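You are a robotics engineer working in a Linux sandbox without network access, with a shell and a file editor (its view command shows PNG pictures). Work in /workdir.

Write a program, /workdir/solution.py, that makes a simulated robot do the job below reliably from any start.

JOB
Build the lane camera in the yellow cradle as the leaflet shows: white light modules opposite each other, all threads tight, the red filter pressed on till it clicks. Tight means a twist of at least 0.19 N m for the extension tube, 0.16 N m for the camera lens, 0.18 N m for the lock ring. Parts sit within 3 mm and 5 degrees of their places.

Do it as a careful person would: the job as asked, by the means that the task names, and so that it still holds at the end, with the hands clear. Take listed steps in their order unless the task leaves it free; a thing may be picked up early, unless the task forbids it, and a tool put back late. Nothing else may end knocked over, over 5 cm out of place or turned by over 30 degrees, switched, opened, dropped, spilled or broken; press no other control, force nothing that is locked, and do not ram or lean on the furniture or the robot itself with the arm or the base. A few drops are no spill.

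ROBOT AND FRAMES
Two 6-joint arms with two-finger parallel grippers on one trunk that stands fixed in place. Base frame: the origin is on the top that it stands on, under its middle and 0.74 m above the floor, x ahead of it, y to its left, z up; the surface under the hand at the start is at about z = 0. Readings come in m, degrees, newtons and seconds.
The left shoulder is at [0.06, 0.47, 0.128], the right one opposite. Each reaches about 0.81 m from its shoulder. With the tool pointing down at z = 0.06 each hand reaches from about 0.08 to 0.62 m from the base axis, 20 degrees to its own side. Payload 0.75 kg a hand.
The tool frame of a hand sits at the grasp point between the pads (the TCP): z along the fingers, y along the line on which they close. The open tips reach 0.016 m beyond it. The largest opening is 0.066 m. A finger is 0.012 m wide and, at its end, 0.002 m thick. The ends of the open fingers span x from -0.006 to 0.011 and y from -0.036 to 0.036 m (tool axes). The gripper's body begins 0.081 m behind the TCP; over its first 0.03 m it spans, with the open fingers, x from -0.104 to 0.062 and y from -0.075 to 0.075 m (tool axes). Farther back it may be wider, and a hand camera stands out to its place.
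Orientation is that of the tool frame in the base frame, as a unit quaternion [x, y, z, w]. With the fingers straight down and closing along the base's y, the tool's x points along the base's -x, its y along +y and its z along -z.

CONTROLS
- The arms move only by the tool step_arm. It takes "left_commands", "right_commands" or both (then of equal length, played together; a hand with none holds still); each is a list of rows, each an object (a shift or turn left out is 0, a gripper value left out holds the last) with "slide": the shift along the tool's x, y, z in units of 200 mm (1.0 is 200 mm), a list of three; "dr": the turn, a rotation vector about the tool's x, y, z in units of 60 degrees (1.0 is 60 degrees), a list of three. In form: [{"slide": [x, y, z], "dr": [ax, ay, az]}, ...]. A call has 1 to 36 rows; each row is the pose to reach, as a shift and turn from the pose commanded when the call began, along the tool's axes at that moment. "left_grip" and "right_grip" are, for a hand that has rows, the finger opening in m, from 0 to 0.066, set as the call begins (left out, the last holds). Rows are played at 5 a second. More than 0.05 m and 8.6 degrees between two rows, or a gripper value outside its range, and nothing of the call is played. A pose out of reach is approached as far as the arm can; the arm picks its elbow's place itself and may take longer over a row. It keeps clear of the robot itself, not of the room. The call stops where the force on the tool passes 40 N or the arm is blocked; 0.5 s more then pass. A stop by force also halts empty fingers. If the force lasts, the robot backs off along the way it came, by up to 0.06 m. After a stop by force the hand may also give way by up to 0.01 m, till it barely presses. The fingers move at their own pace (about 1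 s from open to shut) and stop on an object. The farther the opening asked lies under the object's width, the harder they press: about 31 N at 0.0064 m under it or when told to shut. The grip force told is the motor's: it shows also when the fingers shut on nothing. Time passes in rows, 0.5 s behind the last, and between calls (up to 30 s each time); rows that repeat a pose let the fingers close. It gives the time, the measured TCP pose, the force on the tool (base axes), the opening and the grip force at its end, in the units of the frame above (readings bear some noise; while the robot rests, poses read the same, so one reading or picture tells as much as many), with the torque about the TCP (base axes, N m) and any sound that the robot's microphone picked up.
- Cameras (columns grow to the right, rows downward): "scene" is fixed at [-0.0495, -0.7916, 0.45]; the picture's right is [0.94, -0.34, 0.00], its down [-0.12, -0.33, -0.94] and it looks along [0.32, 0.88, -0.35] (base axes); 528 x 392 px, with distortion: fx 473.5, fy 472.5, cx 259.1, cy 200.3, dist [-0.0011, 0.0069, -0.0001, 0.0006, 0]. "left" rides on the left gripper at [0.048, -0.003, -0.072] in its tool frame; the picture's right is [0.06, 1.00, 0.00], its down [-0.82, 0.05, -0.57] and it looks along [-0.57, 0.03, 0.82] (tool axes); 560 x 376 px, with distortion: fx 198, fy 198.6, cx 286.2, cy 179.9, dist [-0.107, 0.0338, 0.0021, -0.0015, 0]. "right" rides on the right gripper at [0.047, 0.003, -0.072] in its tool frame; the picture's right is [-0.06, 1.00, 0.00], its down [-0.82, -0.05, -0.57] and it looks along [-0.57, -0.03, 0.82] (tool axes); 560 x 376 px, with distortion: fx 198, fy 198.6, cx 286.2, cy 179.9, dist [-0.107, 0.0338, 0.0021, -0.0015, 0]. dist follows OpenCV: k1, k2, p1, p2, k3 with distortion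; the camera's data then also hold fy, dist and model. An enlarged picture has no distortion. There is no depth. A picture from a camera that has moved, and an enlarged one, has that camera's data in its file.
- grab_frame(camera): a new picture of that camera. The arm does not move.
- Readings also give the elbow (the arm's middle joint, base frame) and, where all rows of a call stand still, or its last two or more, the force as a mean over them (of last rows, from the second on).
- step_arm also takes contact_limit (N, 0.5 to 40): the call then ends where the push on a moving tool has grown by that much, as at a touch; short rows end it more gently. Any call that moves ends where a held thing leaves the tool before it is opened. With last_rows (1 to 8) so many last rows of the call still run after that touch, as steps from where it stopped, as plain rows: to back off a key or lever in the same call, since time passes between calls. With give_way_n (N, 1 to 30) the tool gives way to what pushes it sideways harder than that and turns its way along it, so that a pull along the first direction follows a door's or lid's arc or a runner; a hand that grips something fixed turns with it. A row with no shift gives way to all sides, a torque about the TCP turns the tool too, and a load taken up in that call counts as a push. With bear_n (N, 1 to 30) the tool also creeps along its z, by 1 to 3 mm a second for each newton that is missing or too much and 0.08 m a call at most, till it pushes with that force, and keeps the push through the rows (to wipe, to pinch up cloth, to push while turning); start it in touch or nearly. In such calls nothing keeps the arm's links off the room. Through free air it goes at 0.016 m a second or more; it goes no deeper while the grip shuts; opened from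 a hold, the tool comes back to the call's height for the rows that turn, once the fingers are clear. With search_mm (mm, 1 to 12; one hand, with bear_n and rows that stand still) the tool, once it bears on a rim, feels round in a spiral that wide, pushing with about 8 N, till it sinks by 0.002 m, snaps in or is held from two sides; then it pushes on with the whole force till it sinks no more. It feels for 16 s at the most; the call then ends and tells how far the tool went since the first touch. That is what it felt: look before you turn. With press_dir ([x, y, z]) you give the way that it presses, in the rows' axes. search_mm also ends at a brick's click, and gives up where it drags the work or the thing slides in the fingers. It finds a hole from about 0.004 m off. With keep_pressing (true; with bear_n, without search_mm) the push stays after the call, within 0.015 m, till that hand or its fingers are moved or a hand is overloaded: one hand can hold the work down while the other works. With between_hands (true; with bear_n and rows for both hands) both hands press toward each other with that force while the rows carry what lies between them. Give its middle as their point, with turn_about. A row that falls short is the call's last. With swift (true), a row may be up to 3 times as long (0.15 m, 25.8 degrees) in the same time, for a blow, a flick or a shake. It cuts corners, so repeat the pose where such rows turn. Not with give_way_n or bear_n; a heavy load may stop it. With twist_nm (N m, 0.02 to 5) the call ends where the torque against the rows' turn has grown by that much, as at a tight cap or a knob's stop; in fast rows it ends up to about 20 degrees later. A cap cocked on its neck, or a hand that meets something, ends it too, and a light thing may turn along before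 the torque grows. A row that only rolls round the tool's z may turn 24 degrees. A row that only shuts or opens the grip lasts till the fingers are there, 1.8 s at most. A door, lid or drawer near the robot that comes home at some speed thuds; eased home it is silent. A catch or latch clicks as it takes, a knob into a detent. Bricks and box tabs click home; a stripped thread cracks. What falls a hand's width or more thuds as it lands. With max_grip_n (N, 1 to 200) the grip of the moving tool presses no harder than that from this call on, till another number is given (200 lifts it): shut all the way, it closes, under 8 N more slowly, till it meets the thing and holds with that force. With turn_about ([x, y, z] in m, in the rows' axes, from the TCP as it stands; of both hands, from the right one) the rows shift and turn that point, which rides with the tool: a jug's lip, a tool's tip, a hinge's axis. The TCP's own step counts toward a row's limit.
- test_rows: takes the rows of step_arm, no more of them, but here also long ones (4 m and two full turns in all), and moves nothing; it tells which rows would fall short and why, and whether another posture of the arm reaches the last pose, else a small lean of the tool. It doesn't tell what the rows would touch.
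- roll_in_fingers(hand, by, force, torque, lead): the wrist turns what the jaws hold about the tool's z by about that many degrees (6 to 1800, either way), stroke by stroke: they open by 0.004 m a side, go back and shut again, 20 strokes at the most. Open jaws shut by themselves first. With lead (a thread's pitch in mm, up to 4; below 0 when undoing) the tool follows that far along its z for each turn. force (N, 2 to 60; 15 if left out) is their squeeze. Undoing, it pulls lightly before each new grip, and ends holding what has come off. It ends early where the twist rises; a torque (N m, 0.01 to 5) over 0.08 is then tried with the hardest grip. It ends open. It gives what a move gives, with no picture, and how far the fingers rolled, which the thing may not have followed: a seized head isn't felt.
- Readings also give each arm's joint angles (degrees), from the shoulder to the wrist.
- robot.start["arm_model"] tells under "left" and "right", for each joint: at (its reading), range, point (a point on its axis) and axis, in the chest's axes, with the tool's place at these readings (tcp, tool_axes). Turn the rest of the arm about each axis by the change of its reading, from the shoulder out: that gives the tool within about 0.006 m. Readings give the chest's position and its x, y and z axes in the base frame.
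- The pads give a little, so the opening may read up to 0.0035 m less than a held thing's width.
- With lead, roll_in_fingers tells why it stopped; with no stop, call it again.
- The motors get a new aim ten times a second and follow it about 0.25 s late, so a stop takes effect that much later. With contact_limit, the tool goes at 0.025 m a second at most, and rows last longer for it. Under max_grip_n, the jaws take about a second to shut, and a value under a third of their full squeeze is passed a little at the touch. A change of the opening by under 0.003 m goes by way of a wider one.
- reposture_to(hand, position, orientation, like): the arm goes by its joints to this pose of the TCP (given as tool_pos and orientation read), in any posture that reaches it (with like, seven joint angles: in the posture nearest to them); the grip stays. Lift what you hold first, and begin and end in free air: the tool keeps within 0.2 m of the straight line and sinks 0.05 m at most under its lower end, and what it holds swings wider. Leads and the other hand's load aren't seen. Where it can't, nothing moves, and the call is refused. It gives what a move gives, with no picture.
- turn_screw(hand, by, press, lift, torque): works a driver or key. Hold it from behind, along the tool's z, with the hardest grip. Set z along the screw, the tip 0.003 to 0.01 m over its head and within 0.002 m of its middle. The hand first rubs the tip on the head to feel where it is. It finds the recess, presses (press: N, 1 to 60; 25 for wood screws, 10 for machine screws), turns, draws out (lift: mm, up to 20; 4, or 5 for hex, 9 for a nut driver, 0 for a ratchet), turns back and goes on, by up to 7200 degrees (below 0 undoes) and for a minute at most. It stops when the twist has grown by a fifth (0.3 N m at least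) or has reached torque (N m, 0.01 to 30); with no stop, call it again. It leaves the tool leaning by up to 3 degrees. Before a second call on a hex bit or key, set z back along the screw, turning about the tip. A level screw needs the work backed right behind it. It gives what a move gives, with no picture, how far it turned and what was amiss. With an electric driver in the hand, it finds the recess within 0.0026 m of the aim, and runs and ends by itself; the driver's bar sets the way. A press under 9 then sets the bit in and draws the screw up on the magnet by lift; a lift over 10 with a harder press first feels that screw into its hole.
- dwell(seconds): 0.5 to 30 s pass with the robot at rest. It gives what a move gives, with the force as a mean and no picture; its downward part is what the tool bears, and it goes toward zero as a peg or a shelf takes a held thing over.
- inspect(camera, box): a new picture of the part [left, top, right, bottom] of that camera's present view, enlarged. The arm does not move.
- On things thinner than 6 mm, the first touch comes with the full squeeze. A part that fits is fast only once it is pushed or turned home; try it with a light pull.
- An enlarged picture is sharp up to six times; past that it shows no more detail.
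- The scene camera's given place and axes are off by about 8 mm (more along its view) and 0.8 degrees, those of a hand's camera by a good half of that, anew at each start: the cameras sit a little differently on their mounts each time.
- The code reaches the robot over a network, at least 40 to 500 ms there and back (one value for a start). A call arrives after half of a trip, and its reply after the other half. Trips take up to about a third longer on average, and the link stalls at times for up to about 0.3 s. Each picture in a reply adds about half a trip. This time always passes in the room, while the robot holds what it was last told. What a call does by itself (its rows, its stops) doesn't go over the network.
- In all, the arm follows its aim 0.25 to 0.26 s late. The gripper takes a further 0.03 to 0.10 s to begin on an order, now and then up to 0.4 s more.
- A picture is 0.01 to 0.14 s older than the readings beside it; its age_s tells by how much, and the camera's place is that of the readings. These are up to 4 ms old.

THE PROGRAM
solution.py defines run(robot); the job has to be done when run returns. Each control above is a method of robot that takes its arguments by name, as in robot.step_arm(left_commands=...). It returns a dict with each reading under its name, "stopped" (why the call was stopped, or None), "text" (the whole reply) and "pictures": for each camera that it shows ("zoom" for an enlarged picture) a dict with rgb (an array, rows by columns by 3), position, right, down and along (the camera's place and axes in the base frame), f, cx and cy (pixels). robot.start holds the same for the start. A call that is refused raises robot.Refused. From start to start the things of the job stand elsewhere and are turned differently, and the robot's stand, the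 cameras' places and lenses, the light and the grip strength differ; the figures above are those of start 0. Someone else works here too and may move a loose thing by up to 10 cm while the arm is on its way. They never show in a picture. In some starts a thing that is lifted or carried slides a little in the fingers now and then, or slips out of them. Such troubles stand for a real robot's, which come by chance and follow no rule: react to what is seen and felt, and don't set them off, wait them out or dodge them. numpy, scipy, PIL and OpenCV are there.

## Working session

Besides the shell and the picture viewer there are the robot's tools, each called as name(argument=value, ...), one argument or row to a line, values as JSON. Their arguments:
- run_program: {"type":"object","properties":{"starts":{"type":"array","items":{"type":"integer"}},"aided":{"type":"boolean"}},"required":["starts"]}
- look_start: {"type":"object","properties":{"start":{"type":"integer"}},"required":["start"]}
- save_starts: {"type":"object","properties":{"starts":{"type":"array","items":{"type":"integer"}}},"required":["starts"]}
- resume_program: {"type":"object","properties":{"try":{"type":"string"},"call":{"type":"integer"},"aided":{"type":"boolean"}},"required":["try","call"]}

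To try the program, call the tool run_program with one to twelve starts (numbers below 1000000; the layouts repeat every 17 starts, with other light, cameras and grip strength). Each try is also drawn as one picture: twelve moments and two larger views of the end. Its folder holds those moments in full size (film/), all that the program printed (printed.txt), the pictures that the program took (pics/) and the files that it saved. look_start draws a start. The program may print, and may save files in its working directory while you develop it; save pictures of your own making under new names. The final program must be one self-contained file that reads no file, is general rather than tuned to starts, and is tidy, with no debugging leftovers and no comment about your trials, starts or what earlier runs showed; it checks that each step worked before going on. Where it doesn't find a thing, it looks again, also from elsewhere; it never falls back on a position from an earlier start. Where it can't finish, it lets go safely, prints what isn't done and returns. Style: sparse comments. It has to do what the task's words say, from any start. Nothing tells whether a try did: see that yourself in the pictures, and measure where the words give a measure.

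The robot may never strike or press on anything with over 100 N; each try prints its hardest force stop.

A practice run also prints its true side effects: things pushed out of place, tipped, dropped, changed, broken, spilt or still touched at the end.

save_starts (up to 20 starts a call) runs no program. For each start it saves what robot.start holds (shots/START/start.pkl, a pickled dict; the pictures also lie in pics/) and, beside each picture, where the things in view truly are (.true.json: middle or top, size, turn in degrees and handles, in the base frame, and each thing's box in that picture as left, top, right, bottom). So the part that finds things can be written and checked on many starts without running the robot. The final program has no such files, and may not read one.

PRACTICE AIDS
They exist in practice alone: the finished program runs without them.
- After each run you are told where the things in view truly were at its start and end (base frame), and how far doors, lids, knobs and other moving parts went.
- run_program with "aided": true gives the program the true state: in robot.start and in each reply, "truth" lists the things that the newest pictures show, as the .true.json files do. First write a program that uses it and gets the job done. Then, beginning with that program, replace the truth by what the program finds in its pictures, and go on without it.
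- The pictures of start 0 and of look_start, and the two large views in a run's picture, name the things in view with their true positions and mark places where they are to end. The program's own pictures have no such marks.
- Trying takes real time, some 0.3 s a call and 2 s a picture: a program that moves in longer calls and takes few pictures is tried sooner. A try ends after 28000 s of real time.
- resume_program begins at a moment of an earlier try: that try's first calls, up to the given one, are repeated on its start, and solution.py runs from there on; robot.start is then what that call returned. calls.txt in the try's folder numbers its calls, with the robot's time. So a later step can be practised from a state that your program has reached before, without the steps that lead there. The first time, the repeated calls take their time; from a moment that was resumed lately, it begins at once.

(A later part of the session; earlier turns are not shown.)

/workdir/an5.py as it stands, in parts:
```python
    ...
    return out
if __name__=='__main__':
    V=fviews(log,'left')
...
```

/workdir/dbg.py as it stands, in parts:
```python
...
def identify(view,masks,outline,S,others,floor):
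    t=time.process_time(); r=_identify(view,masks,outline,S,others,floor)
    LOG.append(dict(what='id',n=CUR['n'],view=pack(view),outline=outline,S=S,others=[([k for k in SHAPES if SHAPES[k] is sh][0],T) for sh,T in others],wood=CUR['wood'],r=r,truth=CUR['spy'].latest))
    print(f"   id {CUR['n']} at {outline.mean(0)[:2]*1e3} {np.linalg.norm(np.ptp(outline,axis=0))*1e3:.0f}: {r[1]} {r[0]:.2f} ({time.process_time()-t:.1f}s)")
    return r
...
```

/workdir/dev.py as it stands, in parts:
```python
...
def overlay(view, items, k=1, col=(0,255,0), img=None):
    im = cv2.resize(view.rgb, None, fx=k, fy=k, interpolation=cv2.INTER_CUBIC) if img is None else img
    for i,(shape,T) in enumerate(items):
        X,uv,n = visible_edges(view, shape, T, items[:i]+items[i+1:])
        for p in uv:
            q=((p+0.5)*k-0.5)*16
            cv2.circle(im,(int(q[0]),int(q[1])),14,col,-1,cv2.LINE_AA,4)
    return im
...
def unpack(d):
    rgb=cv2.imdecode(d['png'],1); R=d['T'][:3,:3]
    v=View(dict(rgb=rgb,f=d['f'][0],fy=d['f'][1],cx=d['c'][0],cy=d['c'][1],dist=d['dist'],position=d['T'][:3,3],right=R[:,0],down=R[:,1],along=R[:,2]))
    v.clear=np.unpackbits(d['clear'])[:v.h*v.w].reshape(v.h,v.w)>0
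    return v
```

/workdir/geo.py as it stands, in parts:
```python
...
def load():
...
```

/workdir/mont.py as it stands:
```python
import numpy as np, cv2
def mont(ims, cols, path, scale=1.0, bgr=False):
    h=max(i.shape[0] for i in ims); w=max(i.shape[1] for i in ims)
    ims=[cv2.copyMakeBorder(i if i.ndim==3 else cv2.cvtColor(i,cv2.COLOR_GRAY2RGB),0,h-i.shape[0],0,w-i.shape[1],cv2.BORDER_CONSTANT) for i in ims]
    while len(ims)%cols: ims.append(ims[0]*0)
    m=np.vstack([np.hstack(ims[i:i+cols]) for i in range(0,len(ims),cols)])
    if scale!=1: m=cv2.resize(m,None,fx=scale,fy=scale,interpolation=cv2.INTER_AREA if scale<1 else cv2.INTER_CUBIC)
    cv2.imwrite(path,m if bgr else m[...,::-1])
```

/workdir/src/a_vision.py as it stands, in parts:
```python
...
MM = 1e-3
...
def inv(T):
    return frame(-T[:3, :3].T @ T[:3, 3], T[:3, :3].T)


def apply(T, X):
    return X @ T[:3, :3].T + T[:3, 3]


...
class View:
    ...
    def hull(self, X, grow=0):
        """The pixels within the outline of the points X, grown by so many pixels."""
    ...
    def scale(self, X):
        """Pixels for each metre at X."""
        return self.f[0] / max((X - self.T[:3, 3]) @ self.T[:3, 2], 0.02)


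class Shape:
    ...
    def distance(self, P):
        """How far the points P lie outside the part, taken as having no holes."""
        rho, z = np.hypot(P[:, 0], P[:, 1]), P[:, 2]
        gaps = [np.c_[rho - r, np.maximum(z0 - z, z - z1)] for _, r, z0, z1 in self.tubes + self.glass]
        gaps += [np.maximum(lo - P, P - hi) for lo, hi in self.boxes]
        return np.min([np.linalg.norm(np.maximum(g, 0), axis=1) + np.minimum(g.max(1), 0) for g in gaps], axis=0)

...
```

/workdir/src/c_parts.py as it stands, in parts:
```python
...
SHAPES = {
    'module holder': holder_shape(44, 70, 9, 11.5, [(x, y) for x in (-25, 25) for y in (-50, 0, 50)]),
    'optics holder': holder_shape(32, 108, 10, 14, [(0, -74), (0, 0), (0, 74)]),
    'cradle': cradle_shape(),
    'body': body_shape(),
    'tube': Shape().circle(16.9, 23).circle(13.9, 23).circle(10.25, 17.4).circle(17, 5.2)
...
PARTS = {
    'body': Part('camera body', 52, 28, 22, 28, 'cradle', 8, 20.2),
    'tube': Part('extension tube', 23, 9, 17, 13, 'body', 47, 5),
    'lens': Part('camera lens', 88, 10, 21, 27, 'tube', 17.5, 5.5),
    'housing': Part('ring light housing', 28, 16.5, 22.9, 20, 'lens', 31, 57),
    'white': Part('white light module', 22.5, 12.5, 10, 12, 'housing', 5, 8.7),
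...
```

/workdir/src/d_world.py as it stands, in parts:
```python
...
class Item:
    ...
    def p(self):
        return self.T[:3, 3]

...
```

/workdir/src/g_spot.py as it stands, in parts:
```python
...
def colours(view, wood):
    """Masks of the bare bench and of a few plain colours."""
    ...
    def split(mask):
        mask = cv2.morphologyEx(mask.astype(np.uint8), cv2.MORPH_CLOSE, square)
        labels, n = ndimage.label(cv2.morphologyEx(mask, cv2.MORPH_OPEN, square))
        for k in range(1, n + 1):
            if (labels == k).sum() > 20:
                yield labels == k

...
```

run_program(
  starts=[2,3,4,14,16,6],
  aided=true,
)

```text
start 2: the program ran to its end; ended at 115 s after 62 calls; force stops 0; side effects: none; picture: runs/016_start2/film.png
truly, at the start (base frame, m): camera body middle [0.201, 0.118, 0.026], turned 95.0 degrees; ring light housing middle [0.201, -0.062, 0.014], turned -91.0 degrees; white light module middle [0.572, -0.168, 0.011], turned 53.0 degrees; red light module middle [0.06, -0.067, 0.011], turned -35.0 degrees; red light module middle [0.469, -0.226, 0.011], turned -82.0 degrees; white light module middle [0.434, -0.141, 0.011], turned 124.0 degrees; red light module middle [0.189, -0.192, 0.011], turned 122.0 degrees; red light module middle [0.135, -0.25, 0.011], turned -17.0 degrees; window cover middle [0.399, -0.016, 0.008], turned -140.0 degrees; extension tube middle [0.251, 0.053, 0.013], turned -164.0 degrees; camera lens middle [0.38, 0.166, 0.044], turned -27.0 degrees; lock ring middle [0.274, 0.248, 0.007], turned -84.0 degrees; red filter middle [0.16, 0.329, 0.009], turned 22.0 degrees; module holder middle [0.3, -0.21, 0.005], turned -90.0 degrees; optics holder middle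 [0.32, 0.33, 0.005], turned -90.0 degrees; leaflet middle [0.59, 0.158, 0.133], turned -90.0 degrees
truly, at the end (base frame, m): camera body middle [0.201, 0.118, 0.026], turned 95.0 degrees; ring light housing middle [0.201, -0.062, 0.014], turned -91.0 degrees; white light module middle [0.572, -0.168, 0.011], turned 53.0 degrees; red light module middle [0.06, -0.067, 0.011], turned -35.0 degrees; red light module middle [0.469, -0.226, 0.011], turned -82.0 degrees; white light module middle [0.434, -0.141, 0.011], turned 124.0 degrees; red light module middle [0.189, -0.192, 0.011], turned 122.0 degrees; red light module middle [0.135, -0.25, 0.011], turned -17.0 degrees; window cover middle [0.399, -0.016, 0.008], turned -140.0 degrees; extension tube middle [0.251, 0.053, 0.013], turned -164.0 degrees; camera lens middle [0.38, 0.166, 0.044], turned -27.0 degrees; lock ring middle [0.274, 0.248, 0.007], turned -84.0 degrees; red filter middle [0.16, 0.329, 0.009], turned 22.0 degrees; module holder middle [0.3, -0.21, 0.005], turned -90.0 degrees; brass datum pin middle [0.354, -0.386, 0.041], turned -90.0 degrees; steel nest pin middle [0.3, -0.386, 0.041], turned -90.0 degrees
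9  20.43] 273: cover 0.82 (3.3s)
   id 12 at [342.09  20.43] 273: cradle 0.55 (2.8s)
   id 13 at [ 115.8  -258.39] 60: red 0.75 (0.9s)
   id 13 at [ 115.8  -258.39] 60: None 0.00 (0.0s)
   id 14 at [ 454.65 -242.6 ] 58: red 0.83 (0.8s)
   id 14 at [ 454.65 -242.6 ] 58: None 0.00 (0.0s)
   id 15 at [ 168.83 -199.63] 55: red 0.86 (0.9s)
   id 15 at [ 168.83 -199.63] 55: None 0.00 (0.0s)
   id 16 at [264.52 227.71] 52: ring 0.54 (0.9s)
   id 17 at [ 421.64 -159.41] 48: white 0.87 (0.6s)
   id 17 at [ 421.64 -159.41] 48: None 0.00 (0.0s)
 look 18  l lens 0.65; body 0.63; tube 0.42
   id 19 at [323.37 332.15] 233: optics holder 0.89 (2.5s)
   id 19 at [323.37 332.15] 233: white 0.27 (2.4s)
   id 20 at [302.29  91.09] 158: cradle 0.90 (1.4s)
   id 20 at [302.29  91.09] 158: None 0.00 (0.0s)
   id 21 at [265.19 241.65] 69: ring 0.74 (0.8s)
   id 21 at [265.19 241.65] 69: None 0.00 (0.0s)
   id 22 at [ 562.   -186.73] 58: white 0.81 (0.6s)
   id 22 at [ 562.   -186.73] 58: None 0.00 (0.0s)
   id 23 at [150.65 326.06] 50: None 0.00 (0.9s)
 look 24  l optics holder 0.98; lens 0.64; ring 0.82
   id 25 at [ 43.4  -73.03] 59: red 0.70 (0.8s)
   id 25 at [ 43.4  -73.03] 59: None 0.00 (0.0s)
   id 26 at [151.67 328.87] 47: filter 0.83 (0.9s)
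 look 27  l cradle 0.91; housing 0.87; optics holder 0.98; lens 0.61; body 0.69; ring 0.78; tube 0.70; filter 0.83
 look 28  l cradle 0.86; optics holder 0.97; cover 0.80; lens 0.76; body 0.75; ring 0.79; white 0.61
 look 29  r cradle 0.84; housing 0.85; cover 0.73; lens 0.57; body 0.68; ring 0.55; tube 0.57; white 0.49; white 0.60; red 0.67
 look 30  r cradle 0.83; housing 0.87; cover 0.69; lens 0.54; module holder 0.97; body 0.54; tube 0.46; white 0.48; white 0.53; red 0.49; red 0.55; red 0.64
 look 31  r housing 0.77; cover 0.59; module holder 0.97; white 0.64; red 0.55; red 0.63; red 0.53
 look 32  r module holder 0.98; white 0.48; red 0.51
 look 33  r cradle 0.90; housing 0.89; module holder 0.97; body 0.95; tube 0.45; white 0.44; red 0.59; red 0.61; red 0.62
 look 34  r cradle 0.94; housing 0.82; cover 0.78; lens 0.58; module holder 0.97; white 0.67; red 0.53; red 0.52; red 0.53
{'module holder': np.float64(-0.1), 'optics holder': np.float64(-0.5), 'cradle': np.float64(-0.1), 'body': np.float64(1.1), 'tube': np.float64(1.1), 'lens': np.float64(0.8), 'housing': np.float64(0.3), 'red': np.float64(0.7), 'white': np.float64(1.1), 'cover': np.float64(-0.4), 'ring': np.float64(0.6), 'filter': np.float64(0.5)}
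CHECK [] pics 40 cpu 46

start 3: the program ran to its end; ended at 229 s after 118 calls; force stops 0; side effects: none; picture: runs/016_start3/film.png
truly, at the start (base frame, m): camera body middle [0.258, 0.193, 0.026], turned 5.0 degrees; ring light housing middle [0.197, -0.05, 0.014], turned -92.0 degrees; white light module middle [0.132, -0.221, 0.011], turned 133.0 degrees; red light module middle [0.403, -0.167, 0.011], turned 83.0 degrees; white light module middle [0.095, -0.09, 0.011], turned -47.0 degrees; red light module middle [0.12, 0.057, 0.011], turned 165.0 degrees; red light module middle [0.375, 0.089, 0.011], turned 147.0 degrees; window cover middle [0.335, -0.068, 0.008], turned -87.0 degrees; extension tube middle [0.148, 0.158, 0.012], turned -98.0 degrees; camera lens middle [0.242, 0.372, 0.024], turned -141.0 degrees; red filter middle [0.264, 0.262, 0.009], turned -169.0 degrees; steel nest pin middle [0.304, -0.494, 0.041], turned -90.0 degrees; brass datum pin middle [0.304, -0.386, 0.041], turned -90.0 degrees; steel nest pin middle [0.25, -0.494, 0.041], turned -90.0 degrees; steel nest pin middle [0.25, -0.44, 0.041], turned -90.0 degrees; pin holder middle [0.25, -0.44, 0.009], turned -90.0 degrees
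truly, at the end (base frame, m): camera body middle [0.258, 0.193, 0.026], turned 5.0 degrees; ring light housing middle [0.197, -0.05, 0.014], turned -92.0 degrees; white light module middle [0.132, -0.221, 0.011], turned 133.0 degrees; red light module middle [0.081, 0.056, 0.011], turned 91.0 degrees; red light module middle [0.403, -0.167, 0.011], turned 83.0 degrees; white light module middle [0.095, -0.09, 0.011], turned -47.0 degrees; red light module middle [0.12, 0.057, 0.011], turned 165.0 degrees; red light module middle [0.375, 0.089, 0.011], turned 147.0 degrees; window cover middle [0.335, -0.068, 0.008], turned -87.0 degrees; extension tube middle [0.148, 0.158, 0.012], turned -98.0 degrees; camera lens middle [0.242, 0.372, 0.024], turned -141.0 degrees; red filter middle [0.264, 0.262, 0.009], turned -169.0 degrees; steel nest pin middle [0.25, -0.44, 0.041], turned -90.0 degrees; steel nest pin middle [0.25, -0.386, 0.041], turned -90.0 degrees; steel nest pin middle [0.196, -0.386, 0.041], turned -90.0 degrees; brass datum pin middle [0.304, -0.386, 0.041], turned -90.0 degrees
d 42 at [ 311.88 -456.53] 257: module holder 0.33 (2.6s)
 look 43  r cradle 0.84; housing 0.80; cover 0.67; module holder 0.98; ring 0.71; white 0.51; white 0.59; red 0.52; red 0.53; red 0.55; red 0.61
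   id 44 at [8.88 8.03] 171: module holder 0.16 (1.2s)
   id 45 at [ 210.31 -391.92] 166: optics holder 0.14 (1.3s)
   id 46 at [ 169.71 -391.99] 15: None 0.00 (0.0s)
 look 47  r cradle 0.81; cover 0.86; module holder 0.96; red 0.59; red 0.66
   id 48 at [ 325.48 -356.39] 27: tube 0.19 (0.4s)
   id 49 at [366.96 290.73] 17: None 0.00 (0.0s)
 look 50  r cover 0.74; red 0.53
   id 51 at [ 335.29 -417.41] 130: white 0.27 (0.6s)
   id 52 at [ 639.43 -456.29] 43: tube 0.01 (0.5s)
 look 53  r housing 0.78; cover 0.71; module holder 0.98; white 0.69
 look 54  r 
   id 55 at [ 285.55 -589.09] 100: white 0.17 (0.5s)
   id 56 at [ 639.07 -438.62] 40: tube 0.01 (0.4s)
   id 57 at [ 460.56 -486.14] 22: white 0.07 (0.2s)
 look 58  r cradle 0.86; housing 0.83; optics holder 0.82; cover 0.89; body 0.61; filter 0.60; red 0.54; red 0.97; red 0.99
   id 59 at [231.8  420.63] 130: lens 0.47 (1.0s)
 look 60  l cradle 0.75; housing 0.75; optics holder 0.89; cover 0.62; body 0.53; ring 0.80; tube 0.58; filter 0.75; white 0.53; red 0.50; red 0.47; red 0.48
   id 61 at [ 9.54 -9.48] 169: module holder 0.12 (1.3s)
   id 62 at [227.23 404.07] 113: lens 0.41 (1.1s)
 look 63  l cradle 0.84; optics holder 0.92; cover 0.77; module holder 0.91; red 0.58; red 0.46
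   id 64 at [ 315.8  -158.93] 14: None 0.00 (0.0s)
 look 65  l optics holder 0.98; cover 0.49; red 0.62
   id 66 at [641.95 313.65] 77: tube 0.05 (0.5s)
   id 67 at [596.67 297.72] 23: white 0.10 (0.2s)
   id 68 at [526.39 301.7 ] 21: None 0.00 (0.0s)
   id 69 at [492.19 300.02] 20: None 0.00 (0.0s)
   id 70 at [454.29 659.92] 15: None 0.00 (0.0s)
 look 71  l cradle 0.77; optics holder 0.89; body 0.77; ring 0.72; filter 0.62; red 0.57
 look 72  l optics holder 0.86
   id 73 at [635.64 354.57] 140: tube 0.05 (1.0s)
   id 74 at [224.02 391.26] 90: lens 0.48 (1.2s)
 look 75  l cradle 0.90; housing 0.86; cover 0.73; module holder 0.83; red 0.60; red 0.68; red 0.65; red 0.66
{'module holder': np.float64(-0.1), 'optics holder': np.float64(-0.4), 'cradle': np.float64(-0.1), 'body': np.float64(1.7), 'tube': np.float64(1.0), 'lens': np.float64(0.0), 'housing': np.float64(0.3), 'red': np.float64(0.9), 'white': np.float64(1.0), 'cover': np.float64(-0.3), 'ring': np.float64(0.7), 'filter': np.float64(0.5)}
CHECK ['lens LOST'] pics 81 cpu 70

start 4: the program ran to its end; ended at 112 s after 62 calls; force stops 0; side effects: none; picture: runs/016_start4/film.png
truly, at the start (base frame, m): camera body middle [0.113, 0.184, 0.026], turned 17.0 degrees; ring light housing middle [0.166, -0.075, 0.014], turned -179.0 degrees; white light module middle [0.422, 0.136, 0.011], turned 81.0 degrees; red light module middle [0.427, -0.063, 0.011], turned -65.0 degrees; red light module middle [0.102, 0.109, 0.011], turned 169.0 degrees; white light module middle [0.385, 0.061, 0.011], turned 97.0 degrees; red light module middle [0.399, -0.294, 0.011], turned -141.0 degrees; red light module middle [0.145, -0.165, 0.011], turned 76.0 degrees; window cover middle [0.332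, -0.08, 0.008], turned 99.0 degrees; extension tube middle [0.195, 0.107, 0.012], turned -101.0 degrees; camera lens middle [0.226, 0.038, 0.044], turned -82.0 degrees; lock ring middle [0.282, 0.43, 0.007], turned -13.0 degrees; red filter middle [0.566, 0.363, 0.009], turned -48.0 degrees; module holder middle [0.3, -0.21, 0.005], turned -90.0 degrees; optics holder middle [0.32, 0.33, 0.005], turned -90.0 degrees; leaflet middle [0.573, 0.095, 0.133], turned -96.0 degrees
truly, at the end (base frame, m): camera body middle [0.113, 0.184, 0.026], turned 17.0 degrees; ring light housing middle [0.166, -0.075, 0.014], turned -179.0 degrees; white light module middle [0.422, 0.136, 0.011], turned 81.0 degrees; red light module middle [0.427, -0.063, 0.011], turned -65.0 degrees; red light module middle [0.102, 0.109, 0.011], turned 169.0 degrees; white light module middle [0.385, 0.061, 0.011], turned 97.0 degrees; red light module middle [0.399, -0.294, 0.011], turned -141.0 degrees; red light module middle [0.145, -0.165, 0.011], turned 76.0 degrees; window cover middle [0.332, -0.08, 0.008], turned 99.0 degrees; extension tube middle [0.195, 0.107, 0.012], turned -101.0 degrees; camera lens middle [0.226, 0.038, 0.044], turned -82.0 degrees; lock ring middle [0.282, 0.43, 0.007], turned -13.0 degrees; red filter middle [0.566, 0.363, 0.009], turned -48.0 degrees; module holder middle [0.3, -0.21, 0.005], turned -90.0 degrees; brass datum pin middle [0.354, -0.386, 0.041], turned -90.0 degrees; steel nest pin middle [0.3, -0.386, 0.041], turned -90.0 degrees
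.64
   id 12 at [184.26 -62.11] 232: housing 0.83 (2.4s)
   id 12 at [184.26 -62.11] 232: lens 0.43 (2.4s)
   id 13 at [104.96 193.82] 108: body 0.80 (1.4s)
   id 13 at [104.96 193.82] 108: None 0.00 (0.0s)
   id 14 at [ 135.21 -168.9 ] 53: red 0.84 (0.8s)
   id 14 at [ 135.21 -168.9 ] 53: None 0.00 (0.0s)
   id 15 at [ 94.96 112.12] 42: red 0.90 (1.0s)
   id 15 at [ 94.96 112.12] 42: None 0.00 (0.0s)
   id 16 at [417.11 133.  ] 36: white 0.88 (0.6s)
   id 16 at [417.11 133.  ] 36: None 0.00 (0.0s)
   id 17 at [381.08  55.78] 35: white 0.90 (0.6s)
   id 17 at [381.08  55.78] 35: None 0.00 (0.0s)
 look 18  l cradle 0.91; body 0.76; tube 0.49; white 0.59; white 0.56
   id 19 at [325.31 334.64] 231: optics holder 0.88 (2.3s)
   id 19 at [325.31 334.64] 231: white 0.28 (2.2s)
   id 20 at [216.48  29.47] 110: lens 0.51 (1.3s)
   id 21 at [422.1  -68.42] 62: red 0.88 (0.9s)
   id 21 at [422.1  -68.42] 62: None 0.00 (0.0s)
   id 22 at [560.94 359.55] 53: filter 0.87 (0.8s)
   id 22 at [560.94 359.55] 53: None 0.00 (0.0s)
 look 23  l optics holder 0.99; body 0.87; filter 0.76
   id 24 at [279.67 427.8 ] 68: ring 0.68 (0.7s)
   id 24 at [279.67 427.8 ] 68: None 0.00 (0.0s)
   id 25 at [525.46 307.18] 39: white 0.11 (0.6s)
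 look 26  l cradle 0.86; housing 0.85; optics holder 0.97; cover 0.75; module holder 0.94; body 0.69; tube 0.71; white 0.41
 look 27  l cradle 0.86; optics holder 0.96; cover 0.76; body 0.85; ring 0.80; tube 0.53; white 0.66; white 0.55; red 0.62; red 0.60
 look 28  r cradle 0.78; housing 0.84; cover 0.75; tube 0.40; white 0.54; white 0.39; red 0.40
   id 29 at [226.9   57.54] 93: lens 0.77 (1.0s)
 look 30  r cradle 0.80; housing 0.81; cover 0.68; lens 0.45; module holder 0.97; tube 0.63; white 0.51; white 0.49; red 0.43; red 0.40
 look 31  r housing 0.63; cover 0.49; module holder 0.98; red 0.52; red 0.41; red 0.44
 look 32  r module holder 0.97; red 0.40; red 0.53
 look 33  r cradle 0.83; housing 0.83; cover 0.79; lens 0.67; module holder 0.97; tube 0.63; red 0.50; red 0.50
 look 34  r cradle 0.82; housing 0.67; cover 0.73; module holder 0.98; white 0.50; white 0.51; red 0.48; red 0.44; red 0.31
{'module holder': np.float64(-0.2), 'optics holder': np.float64(-0.4), 'cradle': np.float64(-0.3), 'body': np.float64(0.2), 'tube': np.float64(1.2), 'lens': np.float64(0.0), 'housing': np.float64(0.2), 'red': np.float64(0.0), 'white': np.float64(-0.3), 'cover': np.float64(-0.5), 'ring': np.float64(0.7), 'filter': np.float64(0.2)}
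CHECK [] pics 40 cpu 40

start 14: the program ran to its end; ended at 117 s after 62 calls; force stops 0; side effects: none; picture: runs/016_start14/film.png
truly, at the start (base frame, m): camera body middle [0.111, 0.001, 0.026], turned 35.0 degrees; ring light housing middle [0.229, -0.152, 0.014], turned -100.0 degrees; white light module middle [0.248, 0.001, 0.011], turned -89.0 degrees; red light module middle [0.394, -0.392, 0.011], turned -146.0 degrees; red light module middle [0.419, 0.078, 0.011], turned 78.0 degrees; white light module middle [0.202, 0.071, 0.011], turned 105.0 degrees; red light module middle [0.081, -0.269, 0.011], turned 175.0 degrees; red light module middle [0.324, -0.417, 0.011], turned -62.0 degrees; window cover middle [0.37, -0.174, 0.008], turned 97.0 degrees; extension tube middle [0.109, 0.161, 0.012], turned -53.0 degrees; camera lens middle [0.495, 0.226, 0.02], turned -117.0 degrees; lock ring middle [0.277, 0.092, 0.007], turned -162.0 degrees; red filter middle [0.59, 0.19, 0.009], turned 8.0 degrees; optics holder middle [0.283, 0.229, 0.005], turned -58.0 degrees; leaflet middle [0.561, -0.102, 0.133], turned -90.0 degrees; module holder middle [0.3, -0.31, 0.005], turned -90.0 degrees
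truly, at the end (base frame, m): camera body middle [0.111, 0.001, 0.026], turned 35.0 degrees; ring light housing middle [0.229, -0.152, 0.014], turned -100.0 degrees; white light module middle [0.248, 0.001, 0.011], turned -89.0 degrees; red light module middle [0.394, -0.392, 0.011], turned -146.0 degrees; red light module middle [0.419, 0.078, 0.011], turned 78.0 degrees; white light module middle [0.202, 0.071, 0.011], turned 105.0 degrees; red light module middle [0.081, -0.269, 0.011], turned 175.0 degrees; red light module middle [0.324, -0.417, 0.011], turned -62.0 degrees; window cover middle [0.37, -0.174, 0.008], turned 97.0 degrees; extension tube middle [0.109, 0.161, 0.012], turned -53.0 degrees; camera lens middle [0.495, 0.226, 0.02], turned -117.0 degrees; lock ring middle [0.277, 0.092, 0.007], turned -162.0 degrees; red filter middle [0.59, 0.19, 0.009], turned 8.0 degrees; module holder middle [0.3, -0.31, 0.005], turned -90.0 degrees; leaflet middle [0.561, -0.102, 0.133], turned -90.0 degrees; optics holder middle [0.283, 0.229, 0.005], turned -58.0 degrees
d 0.90 (0.9s)
   id 9 at [426.59  60.89] 45: None 0.00 (0.0s)
   id 10 at [205.2  60.2] 33: white 0.84 (0.3s)
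   id 10 at [205.2  60.2] 33: None 0.00 (0.0s)
 look 11  l cradle 0.82; housing 0.68; cover 0.53; ring 0.77; filter 0.82; white 0.51; white 0.50; red 0.51
   id 12 at [218.88 189.31] 194: optics holder 0.73 (1.4s)
   id 12 at [218.88 189.31] 194: white 0.24 (1.2s)
   id 13 at [512.63 206.84] 107: lens 0.58 (1.2s)
   id 13 at [512.63 206.84] 107: None 0.00 (0.0s)
   id 14 at [ 99.59 157.26] 62: tube 0.88 (0.6s)
   id 14 at [ 99.59 157.26] 62: None 0.00 (0.0s)
   id 15 at [  69.33 -274.6 ] 62: red 0.74 (0.9s)
   id 15 at [  69.33 -274.6 ] 62: None 0.00 (0.0s)
   id 16 at [507.22  97.43] 52: tube 0.04 (0.7s)
   id 17 at [545.86 101.21] 20: None 0.00 (0.0s)
   id 18 at [584.53 100.6 ] 16: None 0.00 (0.0s)
 look 19  l cradle 0.81; optics holder 0.97; lens 0.70; ring 0.76; tube 0.50; white 0.45; white 0.48; red 0.59
 look 20  l optics holder 0.99; lens 0.62; tube 0.42
   id 21 at [ 90.11 -27.27] 148: body 0.88 (1.6s)
   id 21 at [ 90.11 -27.27] 148: None 0.00 (0.0s)
 look 22  l cradle 0.91; housing 0.83; optics holder 0.98; cover 0.68; lens 0.56; ring 0.84; white 0.62; white 0.60
   id 23 at [625.55  94.92] 41: white 0.14 (0.6s)
   id 24 at [538.28  99.81] 37: white 0.03 (0.3s)
 look 25  l cradle 0.97; optics holder 0.97; body 0.70; ring 0.82; tube 0.43; white 0.50; red 0.54
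   id 26 at [467.15 101.38] 20: None 0.00 (0.0s)
 look 27  r cradle 0.77; housing 0.79; optics holder 0.98; cover 0.82; body 0.75; ring 0.77; white 0.43; white 0.45
   id 28 at [327.7  437.58] 28: white 0.14 (0.3s)
 look 29  r cradle 0.87; housing 0.84; cover 0.86; ring 0.58; white 0.44; white 0.44; red 0.60
 look 30  r cradle 0.87; housing 0.85; cover 0.71; module holder 0.96; white 0.41; red 0.63
 look 31  r housing 0.70; cover 0.63; module holder 0.97; red 0.47
   id 32 at [ 323.31 -418.9 ] 35: red 0.97 (0.9s)
 look 33  r cradle 0.92; housing 0.85; cover 0.74; module holder 0.97; ring 0.72; white 0.57; white 0.77
 look 34  r cradle 0.83; housing 0.85; cover 0.88; module holder 0.98; body 0.71; red 0.54; red 0.66; red 0.54; red 0.62
{'module holder': np.float64(-0.2), 'optics holder': np.float64(-0.2), 'cradle': np.float64(-0.3), 'body': np.float64(1.7), 'tube': np.float64(0.7), 'lens': np.float64(2.7), 'housing': np.float64(0.2), 'red': np.float64(0.6), 'white': np.float64(0.4), 'cover': np.float64(-0.6), 'ring': np.float64(0.4), 'filter': np.float64(0.4)}
CHECK [] pics 40 cpu 35

start 16: the program ran to its end; ended at 177 s after 97 calls; force stops 0; side effects: none; picture: runs/016_start16/film.png
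truly, at the start (base frame, m): camera body middle [0.14, -0.074, 0.026], turned -173.0 degrees; ring light housing middle [0.255, -0.118, 0.014], turned -93.0 degrees; white light module middle [0.42, -0.371, 0.011], turned 54.0 degrees; red light module middle [0.268, -0.364, 0.011], turned 70.0 degrees; red light module middle [0.444, -0.209, 0.011], turned 3.0 degrees; white light module middle [0.097, -0.238, 0.011], turned -112.0 degrees; red light module middle [0.15, -0.143, 0.011], turned -94.0 degrees; red light module middle [0.502, -0.215, 0.011], turned 91.0 degrees; window cover middle [0.391, -0.099, 0.008], turned -102.0 degrees; extension tube middle [0.189, 0.041, 0.012], turned 107.0 degrees; camera lens middle [0.45, 0.313, 0.019], turned 102.0 degrees; lock ring middle [0.417, 0.027, 0.007], turned -84.0 degrees; red filter middle [0.233, 0.199, 0.009], turned 138.0 degrees; module holder middle [0.3, -0.26, 0.005], turned -90.0 degrees; brass datum pin middle [0.354, -0.436, 0.041], turned -90.0 degrees; steel nest pin middle [0.3, -0.436, 0.041], turned -90.0 degrees
truly, at the end (base frame, m): camera body middle [0.14, -0.074, 0.026], turned -173.0 degrees; ring light housing middle [0.255, -0.118, 0.014], turned -93.0 degrees; white light module middle [0.42, -0.371, 0.011], turned 54.0 degrees; red light module middle [0.268, -0.364, 0.011], turned 70.0 degrees; red light module middle [0.444, -0.209, 0.011], turned 3.0 degrees; white light module middle [0.097, -0.238, 0.011], turned -112.0 degrees; red light module middle [0.15, -0.143, 0.011], turned -94.0 degrees; window cover middle [0.391, -0.099, 0.008], turned -102.0 degrees; extension tube middle [0.189, 0.041, 0.012], turned 107.0 degrees; camera lens middle [0.45, 0.313, 0.019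], turned 102.0 degrees; lock ring middle [0.417, 0.027, 0.007], turned -84.0 degrees; red filter middle [0.233, 0.199, 0.009], turned 138.0 degrees; steel nest pin middle [0.246, -0.436, 0.041], turned -90.0 degrees; steel nest pin middle [0.3, -0.436, 0.041], turned -90.0 degrees; steel nest pin middle [0.3, -0.49, 0.041], turned -90.0 degrees; brass datum pin middle [0.354, -0.436, 0.041], turned -90.0 degrees
   id 30 at [ 316.39 -441.62] 203: optics holder 0.22 (1.5s)
   id 31 at [459.46 347.11] 149: lens 0.52 (1.3s)
 look 32  r cradle 0.95; housing 0.89; cover 0.75; module holder 0.97; tube 0.68; white 0.51; white 0.65; red 0.64; red 0.68; red 0.65
   id 33 at [ 225.03 -430.69] 79: tube 0.24 (0.6s)
   id 34 at [157.55 -34.53] 20: None 0.00 (0.0s)
 look 35  r cradle 0.90; housing 0.89; cover 0.85; module holder 0.96; body 0.34; ring 0.76; white 0.88; white 0.58; red 0.60; red 0.56; red 0.68
   id 36 at [ 337.01 -408.21] 135: tube 0.20 (1.1s)
   id 37 at [128.85 -27.42] 21: None 0.00 (0.0s)
 look 38  r cradle 0.92; housing 0.85; cover 0.75; module holder 0.98; ring 0.77; white 0.60; red 0.64; red 0.56
   id 39 at [19.82  3.78] 174: module holder 0.12 (1.4s)
   id 40 at [ 249.75 -437.93] 146: module holder 0.16 (1.3s)
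 look 41  r cradle 0.91; housing 0.80; cover 0.82; module holder 0.97; ring 0.89; white 0.62; red 0.58; red 0.77
   id 42 at [ 356.48 -404.71] 66: tube 0.16 (0.6s)
 look 43  r cradle 0.52; cover 0.79; module holder 0.96; ring 0.67; white 0.64; red 0.62; red 0.86
   id 44 at [ 366.87 -496.68] 221: module holder 0.25 (3.1s)
   id 45 at [353.05 -34.48] 18: None 0.00 (0.0s)
   id 46 at [ 492.79 -120.28] 16: None 0.00 (0.0s)
 look 47  r housing 0.90; cover 0.76; module holder 0.97; white 0.48; red 0.75
   id 48 at [ 232.55 -448.56] 150: module holder 0.18 (0.9s)
 look 49  r white 0.68; red 0.70
   id 50 at [ 310.48 -490.62] 262: optics holder 0.21 (3.6s)
 look 51  r cradle 0.90; housing 0.75; optics holder 0.88; cover 0.85; ring 0.87; tube 0.64; filter 0.75
   id 52 at [40.98  3.15] 171: module holder 0.23 (1.1s)
   id 53 at [450.71 328.17] 153: lens 0.53 (1.1s)
   id 54 at [118.42 -48.4 ] 89: None 0.00 (0.5s)
 look 55  l cradle 0.75; housing 0.63; optics holder 0.97; cover 0.51; ring 0.63; tube 0.51
   id 56 at [ 15.09 -15.82] 168: cover 0.18 (1.1s)
 look 57  l cradle 0.90; housing 0.77; optics holder 0.94; cover 0.70; module holder 0.89; ring 0.78
   id 58 at [487.13 502.67] 112: tube 0.09 (0.7s)
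   id 59 at [446.   318.23] 106: lens 0.56 (1.0s)
{'module holder': np.float64(0.2), 'optics holder': np.float64(-0.6), 'cradle': np.float64(-0.1), 'body': np.float64(0.2), 'tube': np.float64(1.5), 'lens': np.float64(0.2), 'housing': np.float64(0.4), 'red': np.float64(0.6), 'white': np.float64(1.3), 'cover': np.float64(-0.2), 'ring': np.float64(1.5), 'filter': np.float64(0.4)}
CHECK ['body off [ -4.3  -9.5 -11.2]', 'lens off [ 4.3  7.2 -4. ]'] pics 65 cpu 68

start 6: the program ran to its end; ended at 123 s after 60 calls; force stops 0; side effects: none; picture: runs/016_start6/film.png
truly, at the start (base frame, m): camera body middle [0.215, 0.107, 0.026], turned -89.0 degrees; ring light housing middle [0.112, 0.171, 0.014], turned 6.0 degrees; white light module middle [0.11, 0.055, 0.011], turned -51.0 degrees; red light module middle [0.452, 0.024, 0.011], turned -88.0 degrees; red light module middle [0.122, -0.095, 0.011], turned -124.0 degrees; white light module middle [0.216, 0.167, 0.011], turned 137.0 degrees; red light module middle [0.189, -0.123, 0.011], turned 97.0 degrees; red light module middle [0.268, 0.378, 0.011], turned 55.0 degrees; window cover middle [0.398, 0.122, 0.008], turned 94.0 degrees; extension tube middle [0.393, 0.459, 0.012], turned -108.0 degrees; camera lens middle [0.172, 0.284, 0.044], turned -97.0 degrees; lock ring middle [0.302, 0.173, 0.007], turned -91.0 degrees; red filter middle [0.239, 0.226, 0.009], turned 43.0 degrees; nest base middle [0.31, -0.5, 0.024], turned -90.0 degrees; leaflet middle [0.589, -0.5, 0.133], turned -90.0 degrees; steel nest pin middle [0.354, -0.294, 0.041], turned -90.0 degrees
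truly, at the end (base frame, m): camera body middle [0.215, 0.107, 0.026], turned -89.0 degrees; ring light housing middle [0.112, 0.171, 0.014], turned 6.0 degrees; white light module middle [0.11, 0.055, 0.011], turned -51.0 degrees; red light module middle [0.452, 0.024, 0.011], turned -88.0 degrees; red light module middle [0.122, -0.095, 0.011], turned -124.0 degrees; white light module middle [0.216, 0.167, 0.011], turned 137.0 degrees; red light module middle [0.189, -0.123, 0.011], turned 97.0 degrees; red light module middle [0.268, 0.378, 0.011], turned 55.0 degrees; window cover middle [0.398, 0.122, 0.008], turned 94.0 degrees; extension tube middle [0.393, 0.459, 0.012], turned -108.0 degrees; camera lens middle [0.172, 0.284, 0.044], turned -97.0 degrees; lock ring middle [0.302, 0.173, 0.007], turned -91.0 degrees; red filter middle [0.239, 0.226, 0.009], turned 43.0 degrees; steel nest pin middle [0.3, -0.24, 0.041], turned -90.0 degrees; brass datum pin middle [0.354, -0.186, 0.041], turned -90.0 degrees; steel nest pin middle [0.3, -0.186, 0.041], turned -90.0 degrees
ite 0.78 (0.5s)
   id 8 at [102.2   51.28] 36: None 0.00 (0.0s)
 look 9  l cover 0.78; module holder 0.99; body 0.76; ring 0.85; white 0.59; red 0.85
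   id 10 at [107.19 173.57] 163: housing 0.69 (1.3s)
   id 10 at [107.19 173.57] 163: None 0.00 (0.0s)
   id 11 at [ 294.31 -161.64] 160: tube 0.21 (1.5s)
   id 12 at [268.38 227.53] 139: filter 0.77 (1.7s)
   id 12 at [268.38 227.53] 139: tube 0.15 (1.1s)
   id 13 at [ 184.17 -124.3 ] 48: red 0.89 (0.8s)
   id 13 at [ 184.17 -124.3 ] 48: None 0.00 (0.0s)
   id 14 at [211.03 166.19] 34: white 0.77 (0.6s)
   id 14 at [211.03 166.19] 34: None 0.00 (0.0s)
 look 15  l housing 0.85; cover 0.65; module holder 0.91; body 0.69; ring 0.78; filter 0.63; white 0.48
   id 16 at [ 308.02 -226.09] 262: optics holder 0.09 (5.0s)
   id 17 at [310.44 285.03] 158: cradle 0.87 (1.5s)
   id 17 at [310.44 285.03] 158: None 0.00 (0.0s)
   id 18 at [162.35 281.68] 89: lens 0.77 (1.2s)
   id 18 at [162.35 281.68] 89: None 0.00 (0.0s)
 look 19  l cradle 0.87; lens 0.75; ring 0.61; filter 0.67; white 0.47
   id 20 at [116.38 -96.48] 60: red 0.74 (0.9s)
   id 20 at [116.38 -96.48] 60: None 0.00 (0.0s)
   id 21 at [396.74 456.73] 52: tube 0.79 (0.6s)
   id 21 at [396.74 456.73] 52: None 0.00 (0.0s)
   id 22 at [657.41 456.5 ] 46: tube 0.16 (0.6s)
   id 23 at [384.76 496.44] 46: white 0.02 (0.3s)
   id 24 at [266.39 377.74] 35: red 0.91 (1.0s)
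 look 25  l cradle 0.88; housing 0.77; cover 0.71; lens 0.72; module holder 0.98; body 0.73; ring 0.79; filter 0.79; white 0.55; red 0.98
 look 26  l cradle 0.80; housing 0.80; cover 0.83; lens 0.58; module holder 0.99; body 0.71; ring 0.74; tube 0.47; filter 0.76; white 0.53; white 0.49; red 0.56; red 0.51
 look 27  r housing 0.72; cover 0.57; module holder 0.97; body 0.60; ring 0.59; filter 0.69; white 0.48; white 0.48; red 0.63; red 0.51; red 0.60
 look 28  r cover 0.54; module holder 0.98; body 0.58; red 0.52; red 0.50
 look 29  r module holder 0.94; red 0.56
 look 30  r 
 look 31  r cover 0.76; module holder 0.97; body 0.71; ring 0.75; red 0.52; red 0.54
 look 32  r cover 0.68; module holder 0.98; red 0.50; red 0.55; red 0.54
{'module holder': np.float64(-0.3), 'optics holder': np.float64(0.0), 'cradle': np.float64(-0.2), 'body': np.float64(1.0), 'tube': np.float64(0.3), 'lens': np.float64(0.4), 'housing': np.float64(0.3), 'red': np.float64(0.5), 'white': np.float64(0.2), 'cover': np.float64(-0.4), 'ring': np.float64(0.7), 'filter': np.float64(0.6)}
CHECK ['optics holder LOST'] pics 38 cpu 40
```

```bash
cd /workdir && cat an_id.py; grep -n "lens\|body" runs/016_start16/printed.txt | grep " id " ; grep -n "lens" runs/016_start3/printed.txt | grep " id "; python3 - <<'E'
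import cv2,numpy as np
ims=[cv2.imread(f'runs/016_start{n}/map.png') for n in (2,3,4,14,16,6)]
print(ims[0].shape)
cv2.imwrite('tmp/a.png',np.vstack([np.hstack(ims[i:i+2]) for i in (0,2,4)]))
E
```

```text
# replay identify on logged zooms and compare with the truth
exec(open('dev.py').read())
import time
NM=dict(NAMES,**{'module holder':'module holder','optics holder':'optics holder'})
ims=[]; tt=0; n=0
for f in sorted(glob.glob(sys.argv[1]+'/data.pkl')):
    st,log=pickle.load(open(f,'rb')); last=None
    for l in log:
        if l['what']!='id': continue
        v=unpack(l['view']); others=[(SHAPES[k],T) for k,T in l['others']]
        m=colours(v,l['wood']); m.update({k:np.zeros((v.h,v.w),bool) for k in('plate','part')})
        for k,T in l['others']: m['plate' if 'holder' in k else 'part']|=v.hull(apply(T,SHAPES[k].points),3*MM*v.scale(T[:3,3])+1)
        flat=lambda p: all(SHAPES[k].distance(apply(inv(T),p[None]*[1,1,0]))[0]>.025 for k,T in l['others'] if k not in PARTS)
        t=time.process_time(); sc,k,_,T=identify(v,m,l['outline'],l['S'],others,flat); tt+=time.process_time()-t; n+=1
        c=l['outline'].mean(0); r=np.linalg.norm(np.ptp(l['outline'],axis=0))/2+.02
        near=[NM[t['name']] for t in l['truth'] if t['name'] in NM and np.hypot(*(t['centre'][:2]-c[:2]))<r]
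        ok=k in near or k=='cradle'
        if k and sc>.45 and not ok or sc<.62 and near and l['n']!=last and len(near)>sum(np.linalg.norm(T_[:2,3]-c[:2])<r for k_,T_ in l['others'] if k_!='cradle'):
            print(f[5:17],l['n'],near,k,round(sc,2))
            im=overlay(v,[(SHAPES[k],T)]) if k else v.rgb.copy(); cv2.putText(im,f"{f[14:17]} {l['n']} {k} {sc:.2f}",(5,25),0,.9,(255,255,0),2); ims.append(im)
        last=l['n']
print(n,tt/n)
if ims: mont(ims[:20],5,'tmp/a.png',.6)
20:   id 11 at [148.21 -95.11] 139: body 0.67 (1.4s)
28:   id 16 at [457.52 315.68] 112: lens 0.50 (1.3s)
34:   id 20 at [475.54 318.44] 120: lens 0.26 (1.2s)
41:   id 27 at [446.76 331.92] 138: lens 0.40 (1.3s)
46:   id 31 at [459.46 347.11] 149: lens 0.52 (1.3s)
68:   id 53 at [450.71 328.17] 153: lens 0.53 (1.1s)
74:   id 59 at [446.   318.23] 106: lens 0.56 (1.0s)
37:   id 23 at [228.89 388.6 ] 88: lens 0.25 (1.1s)
42:   id 27 at [227.   400.76] 80: lens 0.19 (0.9s)
52:   id 37 at [229.54 427.66] 114: lens 0.53 (0.9s)
74:   id 59 at [231.8  420.63] 130: lens 0.47 (1.0s)
77:   id 62 at [227.23 404.07] 113: lens 0.41 (1.1s)
89:   id 74 at [224.02 391.26] 90: lens 0.48 (1.2s)
(420, 795, 3)
```

View /workdir/tmp/a.png

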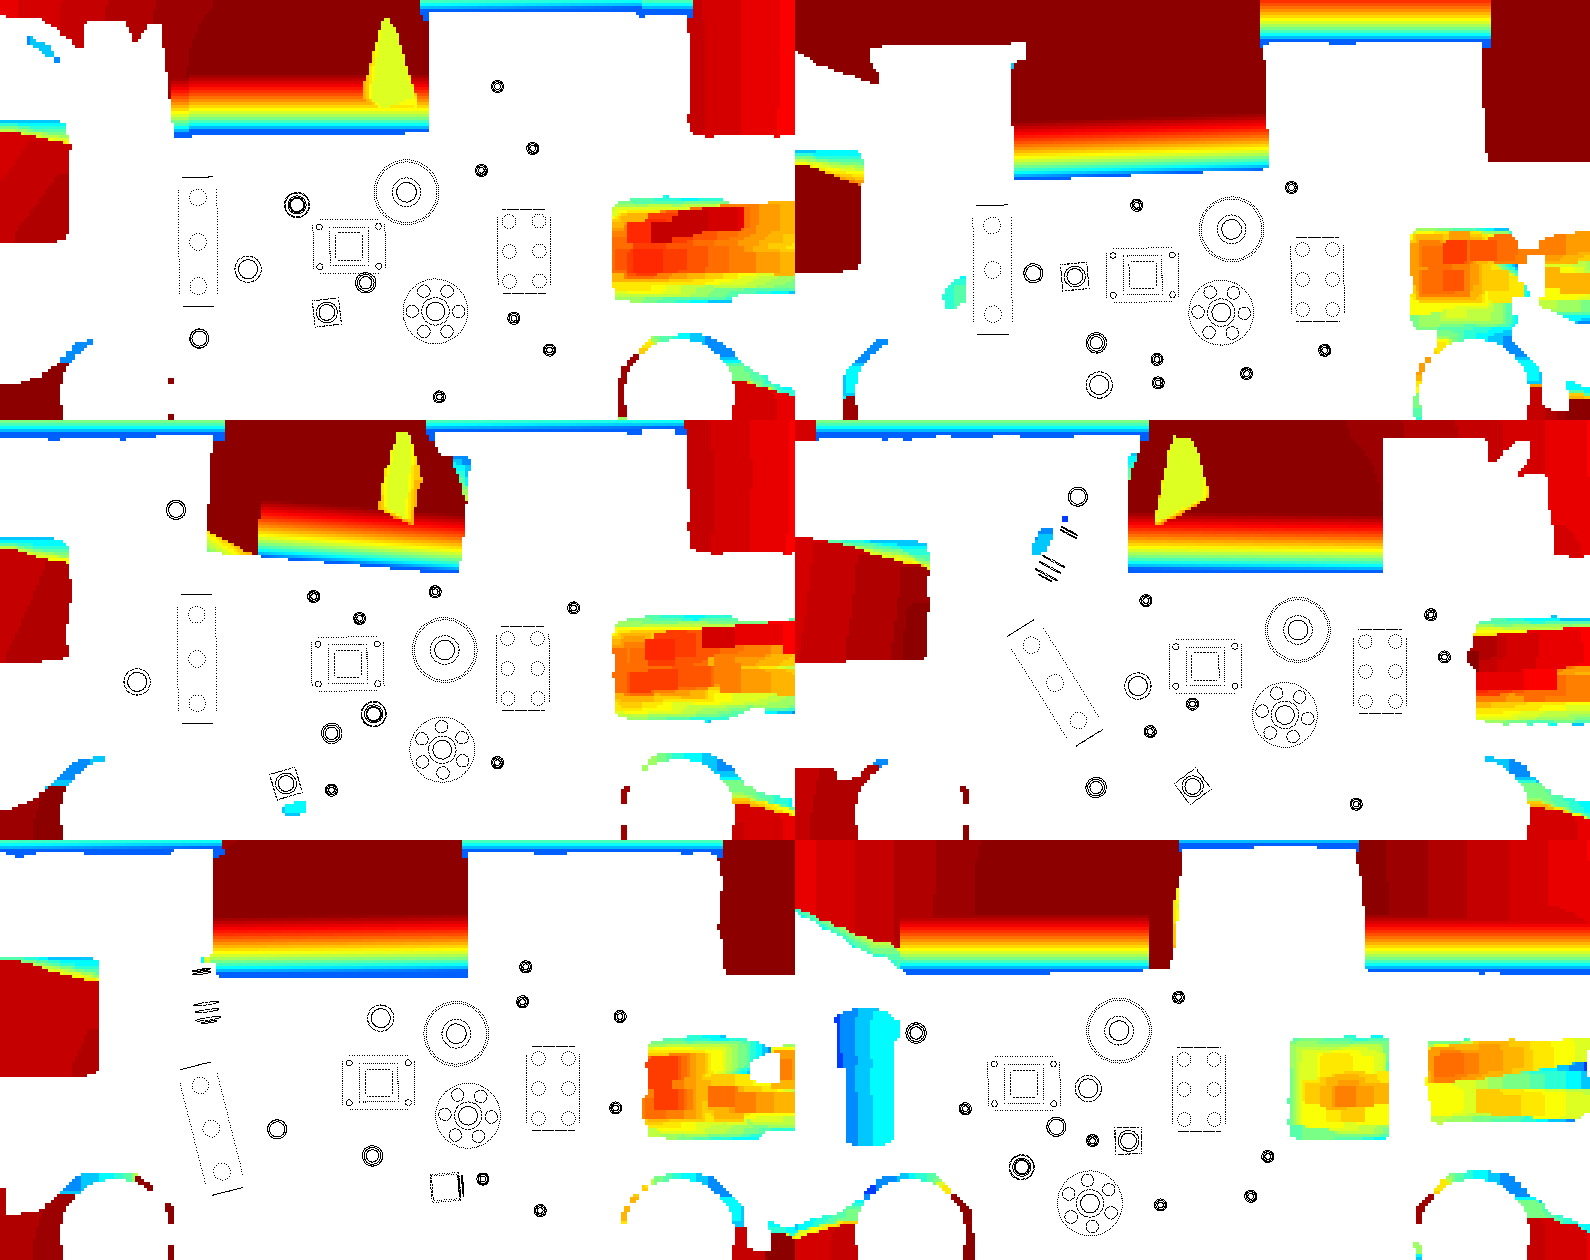

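```bash
cd /workdir && cat > an_pick.py <<'E'
# show chosen identify cases: python3 an_pick.py run:n ...
exec(open('dev.py').read())
def cases(specs):
    for spec in specs:
        r,ns=spec.split(':'); st,log=pickle.load(open(f'runs/{r}/data.pkl','rb'))
        for n in map(int,ns.split(',')):
            l=next(l for l in log if l['what']=='id' and l['n']==n)
            v=unpack(l['view']); others=[(SHAPES[k],T) for k,T in l['others']]
            m=colours(v,l['wood']); m.update({k:np.zeros((v.h,v.w),bool) for k in('plate','part')})
            for k,T in l['others']: m['plate' if 'holder' in k else 'part']|=v.hull(apply(T,SHAPES[k].points),3*MM*v.scale(T[:3,3])+1)
            flat=lambda p: all(SHAPES[k].distance(apply(inv(T),p[None]*[1,1,0]))[0]>.025 for k,T in l['others'] if k not in PARTS)
            yield r,n,l,v,m,others,flat
if __name__=='__main__':
    ims=[]
    for r,n,l,v,m,others,flat in cases(sys.argv[1:]):
        sc,k,_,T=identify(v,m,l['outline'],l['S'],others,flat)
        im=overlay(v,[(SHAPES[k],T)]) if k else v.rgb.copy(); cv2.putText(im,f"{r[-2:]} {n} {k} {sc:.2f}",(5,25),0,.9,(255,255,0),2); ims.append(im)
    mont(ims,4,'tmp/a.png',.85)
E
python3 an_pick.py 016_start16:11,16,20,27,31,53,59 016_start3:23,27,37,59,62,74 016_start14:13 016_start4:20 016_start2:16
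```

```text
(no output)
```

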